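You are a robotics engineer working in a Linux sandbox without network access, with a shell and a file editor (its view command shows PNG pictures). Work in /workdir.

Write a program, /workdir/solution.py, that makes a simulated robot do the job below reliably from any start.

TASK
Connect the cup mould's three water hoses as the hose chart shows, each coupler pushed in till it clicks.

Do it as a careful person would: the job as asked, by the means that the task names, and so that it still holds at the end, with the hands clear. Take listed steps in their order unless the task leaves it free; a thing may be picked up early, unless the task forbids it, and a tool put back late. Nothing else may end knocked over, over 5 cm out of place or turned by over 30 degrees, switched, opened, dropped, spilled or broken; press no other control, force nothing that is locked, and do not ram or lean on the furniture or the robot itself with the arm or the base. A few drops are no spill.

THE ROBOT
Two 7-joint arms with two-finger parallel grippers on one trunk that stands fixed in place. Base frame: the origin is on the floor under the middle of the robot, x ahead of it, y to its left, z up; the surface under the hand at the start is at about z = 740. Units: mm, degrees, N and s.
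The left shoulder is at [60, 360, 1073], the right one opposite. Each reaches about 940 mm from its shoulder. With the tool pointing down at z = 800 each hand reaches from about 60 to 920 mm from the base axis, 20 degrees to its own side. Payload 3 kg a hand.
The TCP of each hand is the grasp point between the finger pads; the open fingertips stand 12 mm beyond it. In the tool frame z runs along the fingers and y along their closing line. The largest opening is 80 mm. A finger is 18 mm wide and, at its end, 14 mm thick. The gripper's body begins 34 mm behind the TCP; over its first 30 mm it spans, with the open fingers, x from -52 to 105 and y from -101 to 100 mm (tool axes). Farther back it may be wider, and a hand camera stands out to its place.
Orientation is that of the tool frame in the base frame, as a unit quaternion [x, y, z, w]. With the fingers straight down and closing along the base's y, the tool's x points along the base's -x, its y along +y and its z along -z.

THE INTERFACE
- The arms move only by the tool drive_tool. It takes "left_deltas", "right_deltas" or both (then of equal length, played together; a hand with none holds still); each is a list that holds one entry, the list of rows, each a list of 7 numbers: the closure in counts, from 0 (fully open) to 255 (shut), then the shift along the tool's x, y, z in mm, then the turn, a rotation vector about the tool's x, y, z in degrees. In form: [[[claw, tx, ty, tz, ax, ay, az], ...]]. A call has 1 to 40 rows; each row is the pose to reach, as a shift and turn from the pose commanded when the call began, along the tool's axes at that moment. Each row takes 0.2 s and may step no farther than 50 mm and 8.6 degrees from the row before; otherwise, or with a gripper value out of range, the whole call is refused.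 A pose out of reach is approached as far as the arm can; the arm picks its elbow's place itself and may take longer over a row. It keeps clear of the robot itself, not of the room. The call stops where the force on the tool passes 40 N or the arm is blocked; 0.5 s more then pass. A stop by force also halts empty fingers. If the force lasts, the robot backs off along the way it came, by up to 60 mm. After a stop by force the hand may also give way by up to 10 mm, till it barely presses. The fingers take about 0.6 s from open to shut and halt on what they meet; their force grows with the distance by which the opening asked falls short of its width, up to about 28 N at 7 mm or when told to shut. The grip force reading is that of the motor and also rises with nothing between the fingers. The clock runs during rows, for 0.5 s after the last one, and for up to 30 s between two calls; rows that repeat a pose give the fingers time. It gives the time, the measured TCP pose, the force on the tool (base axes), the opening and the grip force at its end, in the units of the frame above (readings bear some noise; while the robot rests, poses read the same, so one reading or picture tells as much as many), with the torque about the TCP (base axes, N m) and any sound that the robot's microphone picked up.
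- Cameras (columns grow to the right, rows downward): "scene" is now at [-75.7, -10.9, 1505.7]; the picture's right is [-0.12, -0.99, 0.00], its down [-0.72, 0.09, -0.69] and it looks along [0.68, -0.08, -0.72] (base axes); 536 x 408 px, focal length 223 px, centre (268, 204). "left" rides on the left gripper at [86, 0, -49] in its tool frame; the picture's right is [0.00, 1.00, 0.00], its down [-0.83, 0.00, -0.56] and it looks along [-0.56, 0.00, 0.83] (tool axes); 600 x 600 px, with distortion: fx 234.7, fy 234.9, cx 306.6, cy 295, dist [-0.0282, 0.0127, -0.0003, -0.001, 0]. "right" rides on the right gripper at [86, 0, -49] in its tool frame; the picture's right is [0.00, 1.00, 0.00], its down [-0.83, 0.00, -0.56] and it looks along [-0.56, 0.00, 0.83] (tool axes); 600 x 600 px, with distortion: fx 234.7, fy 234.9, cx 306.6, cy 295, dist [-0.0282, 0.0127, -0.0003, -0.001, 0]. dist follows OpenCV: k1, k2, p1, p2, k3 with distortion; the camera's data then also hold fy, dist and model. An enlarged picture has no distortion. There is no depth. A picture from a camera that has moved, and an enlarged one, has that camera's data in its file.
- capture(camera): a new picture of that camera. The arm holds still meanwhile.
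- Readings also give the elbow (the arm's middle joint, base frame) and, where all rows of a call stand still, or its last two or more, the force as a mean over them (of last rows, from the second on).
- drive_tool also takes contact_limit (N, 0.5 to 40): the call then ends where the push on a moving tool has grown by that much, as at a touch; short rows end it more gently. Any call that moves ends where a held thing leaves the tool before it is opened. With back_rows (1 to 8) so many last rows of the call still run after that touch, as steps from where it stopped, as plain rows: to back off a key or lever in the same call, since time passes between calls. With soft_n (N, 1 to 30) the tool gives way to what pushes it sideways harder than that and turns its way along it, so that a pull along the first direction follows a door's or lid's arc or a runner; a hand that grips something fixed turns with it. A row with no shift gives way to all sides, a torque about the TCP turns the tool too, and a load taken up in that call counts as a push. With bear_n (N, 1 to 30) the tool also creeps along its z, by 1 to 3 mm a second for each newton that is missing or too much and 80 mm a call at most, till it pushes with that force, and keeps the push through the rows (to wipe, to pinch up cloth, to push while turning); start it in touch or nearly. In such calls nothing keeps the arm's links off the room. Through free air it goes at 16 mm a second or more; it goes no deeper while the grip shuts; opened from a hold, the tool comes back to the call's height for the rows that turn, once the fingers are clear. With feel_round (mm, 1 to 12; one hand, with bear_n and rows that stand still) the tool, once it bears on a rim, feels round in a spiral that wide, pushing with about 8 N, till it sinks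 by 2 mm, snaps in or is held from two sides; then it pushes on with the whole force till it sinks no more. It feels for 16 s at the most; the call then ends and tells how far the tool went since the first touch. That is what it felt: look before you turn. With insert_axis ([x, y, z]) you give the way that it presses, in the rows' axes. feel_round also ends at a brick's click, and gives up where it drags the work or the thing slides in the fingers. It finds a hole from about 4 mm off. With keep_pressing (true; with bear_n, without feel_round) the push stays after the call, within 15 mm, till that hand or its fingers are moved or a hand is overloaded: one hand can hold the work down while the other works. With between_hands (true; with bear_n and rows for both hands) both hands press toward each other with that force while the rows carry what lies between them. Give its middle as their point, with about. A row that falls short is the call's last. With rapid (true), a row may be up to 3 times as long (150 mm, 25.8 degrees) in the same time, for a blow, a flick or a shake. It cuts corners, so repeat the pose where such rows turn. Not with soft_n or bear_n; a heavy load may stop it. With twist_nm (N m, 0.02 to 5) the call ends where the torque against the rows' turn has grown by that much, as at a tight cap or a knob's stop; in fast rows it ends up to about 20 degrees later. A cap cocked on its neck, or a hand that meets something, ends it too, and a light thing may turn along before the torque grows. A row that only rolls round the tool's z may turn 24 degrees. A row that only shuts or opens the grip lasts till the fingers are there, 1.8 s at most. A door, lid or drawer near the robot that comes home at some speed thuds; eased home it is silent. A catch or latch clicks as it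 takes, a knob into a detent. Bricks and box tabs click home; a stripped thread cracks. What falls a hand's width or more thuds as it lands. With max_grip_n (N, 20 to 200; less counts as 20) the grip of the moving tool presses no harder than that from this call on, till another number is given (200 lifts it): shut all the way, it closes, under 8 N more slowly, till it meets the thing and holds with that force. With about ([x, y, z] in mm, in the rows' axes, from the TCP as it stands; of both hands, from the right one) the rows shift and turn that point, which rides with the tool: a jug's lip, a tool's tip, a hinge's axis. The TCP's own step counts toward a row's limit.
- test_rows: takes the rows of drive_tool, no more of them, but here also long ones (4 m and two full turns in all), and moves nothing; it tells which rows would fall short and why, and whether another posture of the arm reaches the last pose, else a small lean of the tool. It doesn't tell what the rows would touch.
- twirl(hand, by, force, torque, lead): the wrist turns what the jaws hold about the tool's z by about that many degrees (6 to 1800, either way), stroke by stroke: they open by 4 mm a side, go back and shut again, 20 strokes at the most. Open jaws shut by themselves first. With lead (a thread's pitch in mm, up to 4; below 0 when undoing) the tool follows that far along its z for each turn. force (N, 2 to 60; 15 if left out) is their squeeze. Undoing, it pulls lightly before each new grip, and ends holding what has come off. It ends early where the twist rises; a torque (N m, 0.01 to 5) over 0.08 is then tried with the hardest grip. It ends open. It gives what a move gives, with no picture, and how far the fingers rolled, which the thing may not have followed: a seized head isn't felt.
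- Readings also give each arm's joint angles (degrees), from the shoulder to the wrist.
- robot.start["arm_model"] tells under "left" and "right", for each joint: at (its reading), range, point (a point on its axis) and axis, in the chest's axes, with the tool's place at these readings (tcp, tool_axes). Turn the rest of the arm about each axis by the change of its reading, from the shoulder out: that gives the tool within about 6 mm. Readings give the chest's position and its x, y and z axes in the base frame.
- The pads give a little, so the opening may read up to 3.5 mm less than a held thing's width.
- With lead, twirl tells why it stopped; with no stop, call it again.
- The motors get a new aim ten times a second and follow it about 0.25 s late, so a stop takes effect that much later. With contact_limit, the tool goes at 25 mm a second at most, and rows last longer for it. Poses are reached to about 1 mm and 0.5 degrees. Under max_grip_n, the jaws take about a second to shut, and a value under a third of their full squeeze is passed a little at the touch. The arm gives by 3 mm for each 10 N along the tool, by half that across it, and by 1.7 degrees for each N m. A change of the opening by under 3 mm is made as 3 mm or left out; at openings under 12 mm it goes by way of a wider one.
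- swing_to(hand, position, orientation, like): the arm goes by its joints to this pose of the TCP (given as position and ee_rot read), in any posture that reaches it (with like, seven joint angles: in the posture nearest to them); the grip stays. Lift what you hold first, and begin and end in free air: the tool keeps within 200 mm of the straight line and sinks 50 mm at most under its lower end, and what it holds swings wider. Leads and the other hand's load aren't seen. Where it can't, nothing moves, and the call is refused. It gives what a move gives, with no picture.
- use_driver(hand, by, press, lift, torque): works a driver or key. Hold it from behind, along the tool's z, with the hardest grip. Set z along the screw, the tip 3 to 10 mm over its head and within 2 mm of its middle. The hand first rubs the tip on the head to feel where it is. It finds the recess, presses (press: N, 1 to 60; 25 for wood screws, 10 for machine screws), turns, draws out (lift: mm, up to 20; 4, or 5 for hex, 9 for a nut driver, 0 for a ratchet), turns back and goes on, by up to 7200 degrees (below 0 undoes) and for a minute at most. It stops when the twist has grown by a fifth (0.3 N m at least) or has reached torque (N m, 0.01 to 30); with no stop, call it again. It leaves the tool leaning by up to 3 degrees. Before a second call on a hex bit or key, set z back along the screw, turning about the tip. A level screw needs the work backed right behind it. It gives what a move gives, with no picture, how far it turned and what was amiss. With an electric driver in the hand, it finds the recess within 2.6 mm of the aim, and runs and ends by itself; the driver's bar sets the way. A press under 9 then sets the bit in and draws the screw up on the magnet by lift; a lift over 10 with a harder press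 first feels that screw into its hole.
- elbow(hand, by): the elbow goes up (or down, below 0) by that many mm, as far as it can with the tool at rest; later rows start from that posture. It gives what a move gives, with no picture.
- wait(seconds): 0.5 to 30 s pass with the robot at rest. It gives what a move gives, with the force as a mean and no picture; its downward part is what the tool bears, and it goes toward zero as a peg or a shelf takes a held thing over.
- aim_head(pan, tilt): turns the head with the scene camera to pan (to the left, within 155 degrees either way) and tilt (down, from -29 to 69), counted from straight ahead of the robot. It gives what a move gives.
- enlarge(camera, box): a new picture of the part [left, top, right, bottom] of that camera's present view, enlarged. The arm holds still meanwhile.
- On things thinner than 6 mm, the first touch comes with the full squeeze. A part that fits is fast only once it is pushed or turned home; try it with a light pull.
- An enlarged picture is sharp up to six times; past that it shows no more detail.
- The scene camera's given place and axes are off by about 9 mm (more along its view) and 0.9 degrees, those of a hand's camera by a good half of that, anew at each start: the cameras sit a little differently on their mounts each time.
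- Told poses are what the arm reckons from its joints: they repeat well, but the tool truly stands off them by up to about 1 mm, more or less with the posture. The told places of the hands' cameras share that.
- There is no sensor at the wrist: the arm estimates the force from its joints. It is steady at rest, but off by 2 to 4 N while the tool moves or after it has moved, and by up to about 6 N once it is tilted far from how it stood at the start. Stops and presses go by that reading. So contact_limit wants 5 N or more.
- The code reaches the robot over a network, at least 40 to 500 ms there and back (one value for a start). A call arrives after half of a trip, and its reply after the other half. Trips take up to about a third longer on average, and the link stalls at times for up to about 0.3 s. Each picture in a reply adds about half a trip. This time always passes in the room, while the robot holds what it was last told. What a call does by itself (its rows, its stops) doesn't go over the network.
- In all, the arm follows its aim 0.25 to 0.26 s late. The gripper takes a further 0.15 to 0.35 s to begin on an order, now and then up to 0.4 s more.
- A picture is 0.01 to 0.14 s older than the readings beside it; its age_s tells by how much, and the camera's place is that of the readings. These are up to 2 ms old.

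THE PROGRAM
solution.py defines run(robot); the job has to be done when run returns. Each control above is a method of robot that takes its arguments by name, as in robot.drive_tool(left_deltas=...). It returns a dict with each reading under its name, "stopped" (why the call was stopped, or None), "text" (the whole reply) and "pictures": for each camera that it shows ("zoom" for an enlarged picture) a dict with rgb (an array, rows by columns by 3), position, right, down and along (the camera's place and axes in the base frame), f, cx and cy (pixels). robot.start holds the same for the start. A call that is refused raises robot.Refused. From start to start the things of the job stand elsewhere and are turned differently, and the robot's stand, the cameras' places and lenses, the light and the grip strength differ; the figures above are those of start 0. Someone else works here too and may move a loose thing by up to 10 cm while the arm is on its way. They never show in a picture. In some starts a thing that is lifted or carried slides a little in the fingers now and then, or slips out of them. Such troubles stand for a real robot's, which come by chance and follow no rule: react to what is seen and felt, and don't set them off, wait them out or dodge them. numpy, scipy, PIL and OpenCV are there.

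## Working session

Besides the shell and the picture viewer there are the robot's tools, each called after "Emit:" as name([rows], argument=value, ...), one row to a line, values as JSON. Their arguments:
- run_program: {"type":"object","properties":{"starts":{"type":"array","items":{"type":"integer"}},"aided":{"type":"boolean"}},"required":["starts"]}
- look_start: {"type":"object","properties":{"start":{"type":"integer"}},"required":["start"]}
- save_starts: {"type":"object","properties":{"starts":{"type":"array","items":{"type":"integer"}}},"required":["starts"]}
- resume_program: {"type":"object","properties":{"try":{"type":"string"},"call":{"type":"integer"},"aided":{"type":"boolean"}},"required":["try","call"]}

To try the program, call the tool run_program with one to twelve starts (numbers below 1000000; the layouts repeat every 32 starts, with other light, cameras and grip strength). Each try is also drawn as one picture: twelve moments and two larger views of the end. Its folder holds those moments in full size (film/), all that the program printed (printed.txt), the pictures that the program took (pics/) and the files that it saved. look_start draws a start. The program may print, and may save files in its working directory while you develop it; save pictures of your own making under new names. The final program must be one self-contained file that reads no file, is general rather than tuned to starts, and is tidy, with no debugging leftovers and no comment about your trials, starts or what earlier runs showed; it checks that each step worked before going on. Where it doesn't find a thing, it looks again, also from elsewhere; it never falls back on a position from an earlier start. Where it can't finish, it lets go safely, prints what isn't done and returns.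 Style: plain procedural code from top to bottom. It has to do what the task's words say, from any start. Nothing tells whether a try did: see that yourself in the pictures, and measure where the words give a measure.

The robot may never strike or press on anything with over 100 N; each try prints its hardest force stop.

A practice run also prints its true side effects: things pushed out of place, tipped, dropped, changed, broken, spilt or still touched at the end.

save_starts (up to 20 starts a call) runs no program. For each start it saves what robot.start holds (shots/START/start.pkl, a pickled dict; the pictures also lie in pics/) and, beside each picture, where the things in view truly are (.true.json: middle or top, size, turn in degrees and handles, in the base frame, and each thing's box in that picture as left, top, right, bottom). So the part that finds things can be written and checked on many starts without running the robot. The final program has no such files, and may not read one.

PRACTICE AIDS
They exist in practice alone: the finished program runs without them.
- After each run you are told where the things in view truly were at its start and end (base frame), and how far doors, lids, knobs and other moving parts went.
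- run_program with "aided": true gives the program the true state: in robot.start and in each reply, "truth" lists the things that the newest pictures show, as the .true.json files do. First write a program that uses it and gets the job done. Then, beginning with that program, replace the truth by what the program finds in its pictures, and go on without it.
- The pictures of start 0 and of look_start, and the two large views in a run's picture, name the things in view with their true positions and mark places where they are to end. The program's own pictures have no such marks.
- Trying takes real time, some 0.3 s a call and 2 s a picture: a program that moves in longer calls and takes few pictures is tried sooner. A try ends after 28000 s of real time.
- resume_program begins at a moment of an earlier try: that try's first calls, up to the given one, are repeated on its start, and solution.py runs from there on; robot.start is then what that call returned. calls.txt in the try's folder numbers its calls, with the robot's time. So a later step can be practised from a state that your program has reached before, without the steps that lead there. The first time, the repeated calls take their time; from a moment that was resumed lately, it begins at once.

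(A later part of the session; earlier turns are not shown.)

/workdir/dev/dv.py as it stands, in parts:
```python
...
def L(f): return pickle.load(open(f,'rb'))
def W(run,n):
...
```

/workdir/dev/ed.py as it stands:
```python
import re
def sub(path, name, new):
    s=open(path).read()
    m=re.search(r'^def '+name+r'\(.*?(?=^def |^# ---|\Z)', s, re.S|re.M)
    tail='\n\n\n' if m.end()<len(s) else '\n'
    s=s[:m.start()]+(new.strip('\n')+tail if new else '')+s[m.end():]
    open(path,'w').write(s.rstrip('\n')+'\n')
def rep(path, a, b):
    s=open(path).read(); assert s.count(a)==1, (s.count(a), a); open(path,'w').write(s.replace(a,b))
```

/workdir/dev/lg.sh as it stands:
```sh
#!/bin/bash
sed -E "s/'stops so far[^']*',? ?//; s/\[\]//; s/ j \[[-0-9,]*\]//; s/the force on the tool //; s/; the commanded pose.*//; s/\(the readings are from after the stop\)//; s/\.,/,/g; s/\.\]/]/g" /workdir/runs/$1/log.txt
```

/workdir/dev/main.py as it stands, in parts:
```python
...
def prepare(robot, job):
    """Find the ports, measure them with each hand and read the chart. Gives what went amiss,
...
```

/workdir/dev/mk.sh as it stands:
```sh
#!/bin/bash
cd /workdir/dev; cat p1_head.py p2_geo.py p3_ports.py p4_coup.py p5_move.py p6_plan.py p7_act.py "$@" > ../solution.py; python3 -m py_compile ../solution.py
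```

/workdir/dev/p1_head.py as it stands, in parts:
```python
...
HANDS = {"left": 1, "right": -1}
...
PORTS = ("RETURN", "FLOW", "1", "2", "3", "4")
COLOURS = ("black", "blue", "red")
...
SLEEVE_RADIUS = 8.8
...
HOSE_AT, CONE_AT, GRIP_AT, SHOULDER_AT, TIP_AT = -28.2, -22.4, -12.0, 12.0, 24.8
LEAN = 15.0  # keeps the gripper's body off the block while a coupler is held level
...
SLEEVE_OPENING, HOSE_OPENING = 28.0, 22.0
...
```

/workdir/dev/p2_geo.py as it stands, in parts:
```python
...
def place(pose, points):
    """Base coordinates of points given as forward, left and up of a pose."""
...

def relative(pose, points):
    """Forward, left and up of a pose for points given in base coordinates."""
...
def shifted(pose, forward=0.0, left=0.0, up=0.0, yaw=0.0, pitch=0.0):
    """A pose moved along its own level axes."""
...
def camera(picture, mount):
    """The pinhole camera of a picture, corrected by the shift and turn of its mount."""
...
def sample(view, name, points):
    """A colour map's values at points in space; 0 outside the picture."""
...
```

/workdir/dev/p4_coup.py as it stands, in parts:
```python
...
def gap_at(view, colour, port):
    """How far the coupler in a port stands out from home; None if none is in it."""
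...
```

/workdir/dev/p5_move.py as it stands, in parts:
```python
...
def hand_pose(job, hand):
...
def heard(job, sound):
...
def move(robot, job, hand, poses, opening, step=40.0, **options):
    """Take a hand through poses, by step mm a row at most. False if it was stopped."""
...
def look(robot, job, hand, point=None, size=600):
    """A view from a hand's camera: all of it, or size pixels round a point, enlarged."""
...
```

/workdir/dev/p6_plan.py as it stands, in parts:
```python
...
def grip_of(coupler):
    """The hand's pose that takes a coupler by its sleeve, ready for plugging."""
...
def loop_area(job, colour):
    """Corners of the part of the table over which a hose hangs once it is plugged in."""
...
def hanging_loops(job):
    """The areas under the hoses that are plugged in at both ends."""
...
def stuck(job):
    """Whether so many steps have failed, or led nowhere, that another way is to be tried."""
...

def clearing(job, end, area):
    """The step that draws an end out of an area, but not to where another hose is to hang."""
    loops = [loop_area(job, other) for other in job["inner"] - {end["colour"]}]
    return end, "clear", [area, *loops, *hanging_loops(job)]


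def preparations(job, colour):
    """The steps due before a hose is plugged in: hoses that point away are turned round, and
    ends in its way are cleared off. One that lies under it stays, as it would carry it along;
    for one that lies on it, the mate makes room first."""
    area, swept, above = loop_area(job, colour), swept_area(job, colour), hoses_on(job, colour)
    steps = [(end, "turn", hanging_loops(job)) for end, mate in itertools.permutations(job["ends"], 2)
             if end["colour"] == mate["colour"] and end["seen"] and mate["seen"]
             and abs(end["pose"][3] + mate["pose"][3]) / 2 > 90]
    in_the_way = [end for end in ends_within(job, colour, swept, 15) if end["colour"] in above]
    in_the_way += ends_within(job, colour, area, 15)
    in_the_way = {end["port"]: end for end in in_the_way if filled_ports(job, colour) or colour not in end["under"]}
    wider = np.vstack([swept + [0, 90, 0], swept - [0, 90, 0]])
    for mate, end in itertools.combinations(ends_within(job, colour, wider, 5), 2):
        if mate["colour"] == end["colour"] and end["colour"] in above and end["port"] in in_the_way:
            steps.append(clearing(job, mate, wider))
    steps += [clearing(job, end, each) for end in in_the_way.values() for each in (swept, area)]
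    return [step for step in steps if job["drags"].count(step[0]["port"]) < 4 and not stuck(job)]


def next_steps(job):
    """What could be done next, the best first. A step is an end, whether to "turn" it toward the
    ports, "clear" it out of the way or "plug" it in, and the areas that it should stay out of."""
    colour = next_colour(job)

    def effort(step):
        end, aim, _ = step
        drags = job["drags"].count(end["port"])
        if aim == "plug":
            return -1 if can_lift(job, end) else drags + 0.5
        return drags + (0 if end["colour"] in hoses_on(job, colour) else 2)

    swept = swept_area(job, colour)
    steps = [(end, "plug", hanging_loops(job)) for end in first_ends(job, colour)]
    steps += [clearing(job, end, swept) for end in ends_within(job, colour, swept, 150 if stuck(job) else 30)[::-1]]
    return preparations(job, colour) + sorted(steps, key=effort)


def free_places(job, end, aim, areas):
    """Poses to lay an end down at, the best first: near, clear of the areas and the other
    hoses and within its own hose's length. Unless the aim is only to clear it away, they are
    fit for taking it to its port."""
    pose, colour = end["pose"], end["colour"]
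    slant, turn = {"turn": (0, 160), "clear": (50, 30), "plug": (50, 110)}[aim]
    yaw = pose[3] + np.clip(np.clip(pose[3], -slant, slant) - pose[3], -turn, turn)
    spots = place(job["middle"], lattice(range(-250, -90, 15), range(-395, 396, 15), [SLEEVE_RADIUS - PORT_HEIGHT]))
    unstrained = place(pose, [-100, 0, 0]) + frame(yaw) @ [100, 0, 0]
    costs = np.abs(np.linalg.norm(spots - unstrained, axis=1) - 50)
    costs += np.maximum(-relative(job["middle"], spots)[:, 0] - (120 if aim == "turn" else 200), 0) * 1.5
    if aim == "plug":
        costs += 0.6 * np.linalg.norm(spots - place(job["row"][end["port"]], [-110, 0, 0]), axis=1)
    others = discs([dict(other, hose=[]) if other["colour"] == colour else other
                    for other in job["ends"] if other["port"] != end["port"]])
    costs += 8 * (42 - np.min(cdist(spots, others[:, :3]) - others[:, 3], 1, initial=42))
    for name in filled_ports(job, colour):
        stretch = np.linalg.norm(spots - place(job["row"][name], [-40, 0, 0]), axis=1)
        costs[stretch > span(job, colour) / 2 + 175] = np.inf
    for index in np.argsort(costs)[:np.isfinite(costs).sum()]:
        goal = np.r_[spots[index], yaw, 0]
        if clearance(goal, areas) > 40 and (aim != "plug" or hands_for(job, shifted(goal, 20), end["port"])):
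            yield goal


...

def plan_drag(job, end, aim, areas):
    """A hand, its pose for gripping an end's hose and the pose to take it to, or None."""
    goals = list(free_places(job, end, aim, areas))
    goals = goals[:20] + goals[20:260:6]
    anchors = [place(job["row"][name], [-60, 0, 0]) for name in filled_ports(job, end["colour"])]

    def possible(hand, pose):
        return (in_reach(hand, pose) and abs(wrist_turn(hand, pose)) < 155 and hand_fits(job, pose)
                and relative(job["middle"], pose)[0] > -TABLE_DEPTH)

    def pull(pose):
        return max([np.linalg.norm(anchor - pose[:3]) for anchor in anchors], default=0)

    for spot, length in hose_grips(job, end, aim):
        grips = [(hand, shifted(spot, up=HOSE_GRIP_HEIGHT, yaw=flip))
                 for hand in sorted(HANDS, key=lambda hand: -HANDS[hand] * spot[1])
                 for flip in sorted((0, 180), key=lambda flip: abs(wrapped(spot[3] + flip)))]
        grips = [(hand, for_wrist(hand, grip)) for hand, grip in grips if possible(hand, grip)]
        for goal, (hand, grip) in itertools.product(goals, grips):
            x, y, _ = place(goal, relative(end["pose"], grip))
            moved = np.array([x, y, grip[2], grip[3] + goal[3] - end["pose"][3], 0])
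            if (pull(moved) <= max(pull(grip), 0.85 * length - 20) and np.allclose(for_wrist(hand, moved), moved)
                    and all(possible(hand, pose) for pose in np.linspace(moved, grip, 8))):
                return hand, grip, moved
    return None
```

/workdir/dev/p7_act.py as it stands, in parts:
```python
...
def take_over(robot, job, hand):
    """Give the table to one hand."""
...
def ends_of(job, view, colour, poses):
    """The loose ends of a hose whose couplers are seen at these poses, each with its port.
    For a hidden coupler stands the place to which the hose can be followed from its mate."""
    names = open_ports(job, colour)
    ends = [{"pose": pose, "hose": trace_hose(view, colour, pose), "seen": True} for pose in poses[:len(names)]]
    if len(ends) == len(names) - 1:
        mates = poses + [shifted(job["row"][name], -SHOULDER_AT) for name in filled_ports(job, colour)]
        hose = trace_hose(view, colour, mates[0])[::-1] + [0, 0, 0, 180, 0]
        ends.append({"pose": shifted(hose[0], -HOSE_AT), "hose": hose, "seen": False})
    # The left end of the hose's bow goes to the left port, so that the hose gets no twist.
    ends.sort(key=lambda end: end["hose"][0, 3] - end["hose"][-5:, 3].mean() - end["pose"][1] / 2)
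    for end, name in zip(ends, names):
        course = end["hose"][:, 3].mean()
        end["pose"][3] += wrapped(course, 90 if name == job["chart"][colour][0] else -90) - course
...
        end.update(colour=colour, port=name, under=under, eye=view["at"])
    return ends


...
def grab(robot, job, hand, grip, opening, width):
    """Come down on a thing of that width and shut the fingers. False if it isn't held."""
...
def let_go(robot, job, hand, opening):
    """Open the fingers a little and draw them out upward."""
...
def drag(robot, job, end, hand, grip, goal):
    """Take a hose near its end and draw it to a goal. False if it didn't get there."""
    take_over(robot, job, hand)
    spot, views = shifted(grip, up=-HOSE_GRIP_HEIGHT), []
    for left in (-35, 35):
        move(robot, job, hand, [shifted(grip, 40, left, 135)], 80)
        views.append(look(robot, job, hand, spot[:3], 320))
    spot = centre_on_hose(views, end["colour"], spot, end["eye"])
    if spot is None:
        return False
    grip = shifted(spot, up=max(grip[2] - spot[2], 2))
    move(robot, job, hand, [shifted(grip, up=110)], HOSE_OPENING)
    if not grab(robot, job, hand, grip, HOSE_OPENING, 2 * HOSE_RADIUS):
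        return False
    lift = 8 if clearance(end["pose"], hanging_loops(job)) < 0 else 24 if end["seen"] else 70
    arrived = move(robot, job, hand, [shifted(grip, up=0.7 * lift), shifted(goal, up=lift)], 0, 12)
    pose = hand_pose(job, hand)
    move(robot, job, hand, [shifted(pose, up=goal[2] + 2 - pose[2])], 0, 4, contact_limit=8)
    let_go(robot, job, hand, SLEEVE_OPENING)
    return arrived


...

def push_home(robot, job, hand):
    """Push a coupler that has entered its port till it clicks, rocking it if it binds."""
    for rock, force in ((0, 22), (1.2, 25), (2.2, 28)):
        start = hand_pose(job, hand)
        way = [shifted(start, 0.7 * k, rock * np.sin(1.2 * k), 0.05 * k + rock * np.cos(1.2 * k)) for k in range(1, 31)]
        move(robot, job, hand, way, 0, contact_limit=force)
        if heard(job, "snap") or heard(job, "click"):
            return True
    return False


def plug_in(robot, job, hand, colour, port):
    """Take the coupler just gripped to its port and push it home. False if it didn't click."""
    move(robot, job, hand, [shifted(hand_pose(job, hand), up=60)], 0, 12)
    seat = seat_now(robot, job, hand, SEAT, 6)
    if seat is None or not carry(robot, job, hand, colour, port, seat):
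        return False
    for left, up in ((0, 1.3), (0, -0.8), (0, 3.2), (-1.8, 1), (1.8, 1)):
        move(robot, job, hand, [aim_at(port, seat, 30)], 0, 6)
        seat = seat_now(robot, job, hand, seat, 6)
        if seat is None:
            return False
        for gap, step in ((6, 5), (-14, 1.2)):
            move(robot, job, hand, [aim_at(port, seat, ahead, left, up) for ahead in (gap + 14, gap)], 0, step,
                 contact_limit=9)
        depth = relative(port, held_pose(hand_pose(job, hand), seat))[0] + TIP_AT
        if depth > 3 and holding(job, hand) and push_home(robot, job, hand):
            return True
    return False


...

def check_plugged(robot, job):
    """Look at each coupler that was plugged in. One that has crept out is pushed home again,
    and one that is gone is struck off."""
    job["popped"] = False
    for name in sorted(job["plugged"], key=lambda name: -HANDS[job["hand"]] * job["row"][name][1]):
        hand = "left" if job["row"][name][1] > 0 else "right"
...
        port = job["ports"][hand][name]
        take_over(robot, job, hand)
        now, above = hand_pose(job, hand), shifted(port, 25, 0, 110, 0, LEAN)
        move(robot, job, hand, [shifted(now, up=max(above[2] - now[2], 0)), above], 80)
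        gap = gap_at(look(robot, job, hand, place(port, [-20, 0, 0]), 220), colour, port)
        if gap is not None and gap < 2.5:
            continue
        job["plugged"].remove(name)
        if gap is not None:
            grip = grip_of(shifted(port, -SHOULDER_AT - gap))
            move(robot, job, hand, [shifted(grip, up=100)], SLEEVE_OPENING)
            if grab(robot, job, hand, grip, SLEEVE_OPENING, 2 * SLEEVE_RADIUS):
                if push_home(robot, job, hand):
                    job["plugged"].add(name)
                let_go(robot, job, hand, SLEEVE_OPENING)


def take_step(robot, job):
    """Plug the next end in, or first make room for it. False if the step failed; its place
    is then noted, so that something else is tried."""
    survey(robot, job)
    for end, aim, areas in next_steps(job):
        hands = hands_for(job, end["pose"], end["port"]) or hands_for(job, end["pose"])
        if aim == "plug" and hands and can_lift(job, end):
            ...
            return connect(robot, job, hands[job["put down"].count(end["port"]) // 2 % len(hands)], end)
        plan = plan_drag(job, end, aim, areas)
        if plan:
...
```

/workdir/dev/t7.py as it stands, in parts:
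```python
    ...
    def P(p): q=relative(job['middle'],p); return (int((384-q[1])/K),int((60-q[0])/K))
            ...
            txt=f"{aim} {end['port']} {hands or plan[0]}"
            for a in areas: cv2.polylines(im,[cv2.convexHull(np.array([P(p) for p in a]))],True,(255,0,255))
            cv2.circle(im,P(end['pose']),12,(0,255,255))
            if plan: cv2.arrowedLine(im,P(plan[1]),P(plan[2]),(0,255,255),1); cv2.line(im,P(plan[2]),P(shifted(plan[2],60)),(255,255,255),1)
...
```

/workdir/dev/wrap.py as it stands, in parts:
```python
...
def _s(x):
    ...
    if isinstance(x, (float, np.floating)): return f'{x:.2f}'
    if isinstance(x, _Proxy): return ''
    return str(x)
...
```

View /workdir/v/a.png

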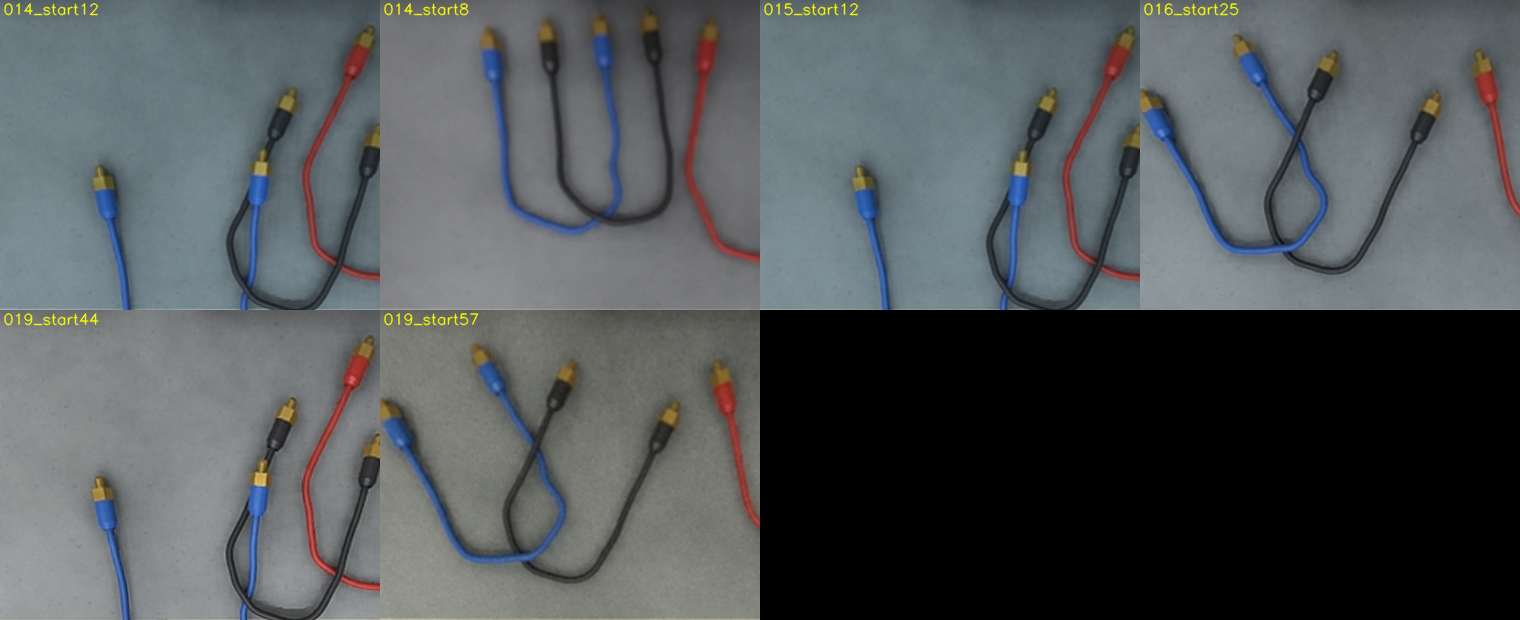

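```bash
cd /workdir/dev; python3 - <<'E'
from ed import *
import re
rep('p7_act.py','''        shown = {other: sample(view, other, end["hose"][:, :3]) for other in COLOURS}
        under = {other for other in COLOURS if np.max(shown[other] - shown[colour]) > 0.2}
''','''        shown = np.array([sample(view, other, end["hose"][:, :3]) for other in COLOURS])
        covered = shown - shown[COLOURS.index(colour)] > 0.2
        under = {other: where.argmax() for other, where in zip(COLOURS, covered) if where.any()}
''')
rep('p7_act.py','''    """The loose ends of a hose whose couplers are seen at these poses, each with its port.
    For a hidden coupler stands the place to which the hose can be followed from its mate."""
''','''    """The loose ends of a hose whose couplers are seen at these poses, each with its port and
    with where along it each other hose first lies on it. For a hidden coupler stands the place
    to which the hose can be followed from its mate."""
''')
# move free_places ahead of the steps that use it
s=open('p6_plan.py').read()
m=re.search(r'def free_places.*?\n\n\n',s,re.S); s=s.replace(m[0],''); s=s.replace('def clearing(',m[0]+'def clearing('); open('p6_plan.py','w').write(s)
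rep('p6_plan.py','''    fit for taking it to its port."""
    pose, colour = end["pose"], end["colour"]
    slant, turn = {"turn": (0, 160), "clear": (50, 30), "plug": (50, 110)}[aim]
    yaw = pose[3] + np.clip(np.clip(pose[3], -slant, slant) - pose[3], -turn, turn)
''','''    fit for taking it to its port. An end that has sprung back is drawn and turned farther."""
    pose, colour = end["pose"], end["colour"]
    repeats = np.clip(job["drags"].count(end["port"]) - len(job["misses"]), 0, 3)
    slant, turn = {"turn": (0, 160), "clear": (50, 30), "plug": (50 - 25 * repeats, 110)}[aim]
    yaw = pose[3] + np.clip(np.sign(pose[3]) * min(abs(pose[3]), slant) - pose[3], -turn, turn)
''')
rep('p6_plan.py','axis=1) - 50)\n','axis=1) - 50 - 35 * repeats)\n')
sub('p6_plan.py','clearing','''def clearing(job, end, area):
    """The step that draws an end out of an area, but not to where another hose is to hang."""
    loops = [loop_area(job, other) for other in job["inner"] - {end["colour"]}]
    return end, "clear", free_places(job, end, "clear", [area, *loops, *hanging_loops(job)])


def hooked(end, other):
    """Whether an end's hose, followed from its coupler, runs over another end's and then under it."""
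    if end["colour"] not in other["under"] or other["colour"] not in end["under"]:
        return False
    crossing = other["under"][end["colour"]]
    over = np.linalg.norm(end["hose"][:, :2] - other["hose"][crossing, :2], axis=1).argmin()
    return 1 < over < end["under"][other["colour"]] - 5 and max(over, crossing) < 25


def untangling(job):
    """Steps that turn round a hose which points away from the ports, or lift an end back over
    the one that it is hooked round."""
    steps = []
    for end, other in itertools.permutations([end for end in job["ends"] if end["seen"]], 2):
        if end["colour"] == other["colour"] and abs(end["pose"][3] + other["pose"][3]) / 2 > 90:
            steps.append((end, "turn", free_places(job, end, "turn", hanging_loops(job))))
        elif hooked(end, other):
            side, turn = -np.sign(relative(other["pose"], end["pose"])[1]), (end["pose"][3] - other["pose"][3]) / 2
            steps.append((end, "clear", [shifted(other["pose"], -back, 50 * side, 0, turn) for back in (40, 60, 80)]))
    return steps
''')
rep('p6_plan.py','''    """The steps due before a hose is plugged in: hoses that point away are turned round, and
    ends in its way are cleared off. One that lies under it stays, as it would carry it along;
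    for one that lies on it, the mate makes room first."""
''','''    """The steps due before a hose is plugged in: the hoses are untangled, and ends in its way
    are cleared off. One that lies under it stays, as it would carry it along; for one that
    lies on it, the mate makes room first."""
''')
rep('p6_plan.py','''    steps = [(end, "turn", hanging_loops(job)) for end, mate in itertools.permutations(job["ends"], 2)
             if end["colour"] == mate["colour"] and end["seen"] and mate["seen"]
             and abs(end["pose"][3] + mate["pose"][3]) / 2 > 90]
''','''    steps = untangling(job)
''')
rep('p6_plan.py','and the areas that it should stay out of."""','and the poses that it may be drawn to."""')
rep('p6_plan.py','steps = [(end, "plug", hanging_loops(job)) for','steps = [(end, "plug", free_places(job, end, "plug", hanging_loops(job))) for')
rep('p6_plan.py','def plan_drag(job, end, aim, areas):','def plan_drag(job, end, aim, goals):')
rep('p6_plan.py','goals = list(free_places(job, end, aim, areas))','goals = list(goals)')
rep('p7_act.py','for end, aim, areas in next_steps','for end, aim, goals in next_steps')
rep('p7_act.py','plan_drag(job, end, aim, areas)','plan_drag(job, end, aim, goals)')
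rep('p7_act.py','shifted(goal, up=lift)], 0, 12)','shifted(goal, up=lift)], 0, 12,\n                   contact_limit=16 if stuck(job) else 9)')
sub('p7_act.py','push_home','''def push_home(robot, job, hand, rock=0.0):
    """Push the held coupler into its port, rocking it that far. False if it didn't click."""
    start = hand_pose(job, hand)
    way = [shifted(start, 0.7 * k, rock * np.sin(1.2 * k), 0.05 * k + rock * np.cos(1.2 * k)) for k in range(1, 31)]
    move(robot, job, hand, way, 0, contact_limit=22 + 2.7 * rock)
    return heard(job, "snap") or heard(job, "click")
''')
rep('p7_act.py','and push_home(robot, job, hand):\n            return True','and any(push_home(robot, job, hand, rock) for rock in (0, 1.2, 2.2)):\n            return True')
sub('p7_act.py','check_plugged','''def look_at_plug(robot, job, hand, colour, port):
    """How far the coupler in a port is seen to stand out from home; None if none is in it."""
    now, gap = hand_pose(job, hand), None
    move(robot, job, hand, [shifted(now, up=max(port[2] + 110 - now[2], 0))], 80)
    for ahead, left in ((25, 0), (5, 15)):
        if gap is None:
            move(robot, job, hand, [shifted(port, ahead, left, 110, 0, LEAN)], 80)
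            gap = gap_at(look(robot, job, hand, place(port, [-20, 0, 0]), 220), colour, port)
    return gap


def check_plugged(robot, job):
    """Look at each coupler that was plugged in. One that its hose has drawn back is pushed
    home again, and one that is gone or won't go home is struck off."""
    job["popped"] = False
    for name in sorted(job["plugged"], key=lambda name: -HANDS[job["hand"]] * job["row"][name][1]):
        hand = "left" if job["row"][name][1] > 0 else "right"
        colour = next(colour for colour in COLOURS if name in job["chart"][colour])
        port = job["ports"][hand][name]
        take_over(robot, job, hand)
        gap = look_at_plug(robot, job, hand, colour, port)
        for allowed in (1, 2):
            if gap is not None and gap > allowed:
                grip = grip_of(shifted(port, -SHOULDER_AT - gap))
                move(robot, job, hand, [shifted(grip, up=100)], SLEEVE_OPENING)
                if grab(robot, job, hand, grip, SLEEVE_OPENING, 2 * SLEEVE_RADIUS):
                    push_home(robot, job, hand)
                    let_go(robot, job, hand, SLEEVE_OPENING)
                gap = look_at_plug(robot, job, hand, colour, port)
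        if gap is None or gap > 3:
            job["plugged"].remove(name)
''')
s=open('t7.py').read().replace("            for a in areas: cv2.polylines(im,[cv2.convexHull(np.array([P(p) for p in a]))],True,(255,0,255))\n",""); open('t7.py','w').write(s)
s=open('wrap.py').read().replace("    if isinstance(x, _Proxy): return ''","    if isinstance(x, _Proxy) or hasattr(x, 'gi_frame'): return ''"); open('wrap.py','w').write(s)
E
cat > res.py <<'E'
# res.py run n : wrapper part that restores the job's state at survey view n (for resume_program)
from dv import *
run,n=sys.argv[1],int(sys.argv[2]); job=dict(mounts={},ports={},eyes={},plugged=W(run,n)['plugged'],hand=W(run,n)['which'])
for f in sorted(glob.glob(f'/workdir/runs/{run}/v*.pkl')):
    D=L(f)
    if D['ports'] and D['which'] not in job['ports'] and D['pic']['f']<260:
        h=D['which']; job['mounts'][h]=D['mount']; job['ports'][h]=D['ports']; job['eyes'][h]=dict(camera(D['pic'],D['mount']),hand=D['hand'])
job["row"]={name:np.mean([job["ports"][h][name] for h in HANDS],0) for name in PORTS}; job['middle']=np.mean([job['row']['RETURN'],job['row']['4']],0)
job.update(chart={'black':['2','4'],'blue':['FLOW','1'],'red':['RETURN','3']},inner={'black','blue'})
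open('wrap2.py','w').write(f'def prepare(robot, job): job.update(_pk.loads({pickle.dumps(job)!r}))\n')
E
T=1 python3 t7.py 019_start57:32,67,218 016_start25:30 019_start44:32 014_start8:30 019_start40:32 019_start54:32; python3 res.py 019_start57 218; ./mk.sh main.py wrap.py wrap2.py; sed -n '215,219p' ../runs/019_start57/calls.txt | cut -c1-100
```

```text
57 clear 2 left | 57 clear 2 left | 57 plug 1 left | 25 clear 2 left | 44 plug 4 ['right'] | 8 clear RETURN left | 40 clear RETURN left | 54 turn 2 right | 215 373.0 s drive_tool
216 374.8 s drive_tool
217 376.7 s swing_to
218 376.9 s enlarge
219 378.6 s drive_tool
```

Emit:
resume_program(try="019_start57", call=217)

```text
start 57: the program ran to its end; ended at 722 s after 180 calls; force stops 0; side effects: none; picture: runs/020_start57/film.png
truly, at the start (base frame, mm): blue hose middle [522.0, 110.0, 747.0]; blue coupler middle [593.0, 211.0, 749.0], turned 26.0 degrees; blue coupler middle [648.0, 118.0, 749.0], turned 40.0 degrees; black hose middle [508.0, 38.0, 746.0]; black coupler middle [631.0, 43.0, 750.0], turned 156.0 degrees; black coupler middle [591.0, -59.0, 749.0], turned -23.0 degrees; red hose middle [527.0, -230.0, 745.0]; red coupler middle [630.0, -116.0, 749.0], turned 19.0 degrees; red coupler middle [672.0, -281.0, 749.0], turned 0.0 degrees; steel dowel middle [590.0, -605.0, 768.0], turned -90.0 degrees; steel dowel middle [646.0, -605.0, 768.0], turned -90.0 degrees; dowel block middle [618.0, -605.0, 751.0], turned -90.0 degrees; finger pad middle [508.0, -616.0, 755.0], turned -90.0 degrees
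truly, at the end (base frame, mm): blue hose middle [651.0, 20.0, 782.0]; blue coupler middle [712.0, 146.0, 790.0], turned -85.0 degrees; blue coupler middle [714.0, -20.0, 789.0], turned -70.0 degrees; black hose middle [603.0, -140.0, 773.0]; black coupler middle [714.0, -80.0, 790.0], turned -87.0 degrees; black coupler middle [715.0, -200.0, 790.0], turned -69.0 degrees; red hose middle [617.0, 35.0, 779.0]; red coupler middle [714.0, 212.0, 790.0], turned -86.0 degrees; red coupler middle [714.0, -139.0, 790.0], turned -90.0 degrees; steel dowel middle [646.0, -605.0, 768.0], turned -90.0 degrees; steel dowel middle [590.0, -605.0, 768.0], turned -90.0 degrees; dowel block middle [618.0, -605.0, 751.0], turned -90.0 degrees; finger pad middle [508.0, -616.0, 755.0], turned -90.0 degrees; gripper finger middle [508.0, -728.0, 780.0], turned 90.0 degrees; riser block middle [548.0, 770.0, 762.0], turned -90.0 degrees; locating ring middle [703.0, 817.0, 745.0], turned -90.0 degrees
All three hoses are connected.
```

```bash
cd /workdir/dev; ls -d ../runs/02*; V=1 python3 sm.py 020 | cut -c1-200
```

```text
../runs/020_start57
== 57
5 plug:blue[585,180,76]/75>1 (left [570,133,73] [580,70,47])
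31 plug:blue[604,144,66]/69?>1 (left [585,102,66] [556,11,25])
46 plug:blue[575,180,84]/75>1 (left [569,112,84] [545,-29,-0])
61 plug:blue[577,182,84]/75>1 (left [570,102,-92] [465,3,-201])
76 r:blue[527,117,148]/68>1 again snap#97
102 r:red[580,-272,20]/74>R
116 l:red[505,-226,36]/74>R snap#134
139 r:red[499,-94,-76]/80>3 snap#156
CHECK 0.00 -0.50 0.00 0.00 1.00 -1.00 DONE 180
```

```bash
cd /workdir/dev; python3 sv.py 020_start57:46,61,76,102; ./mk.sh main.py wrap.py
```

```text
(no output)
```

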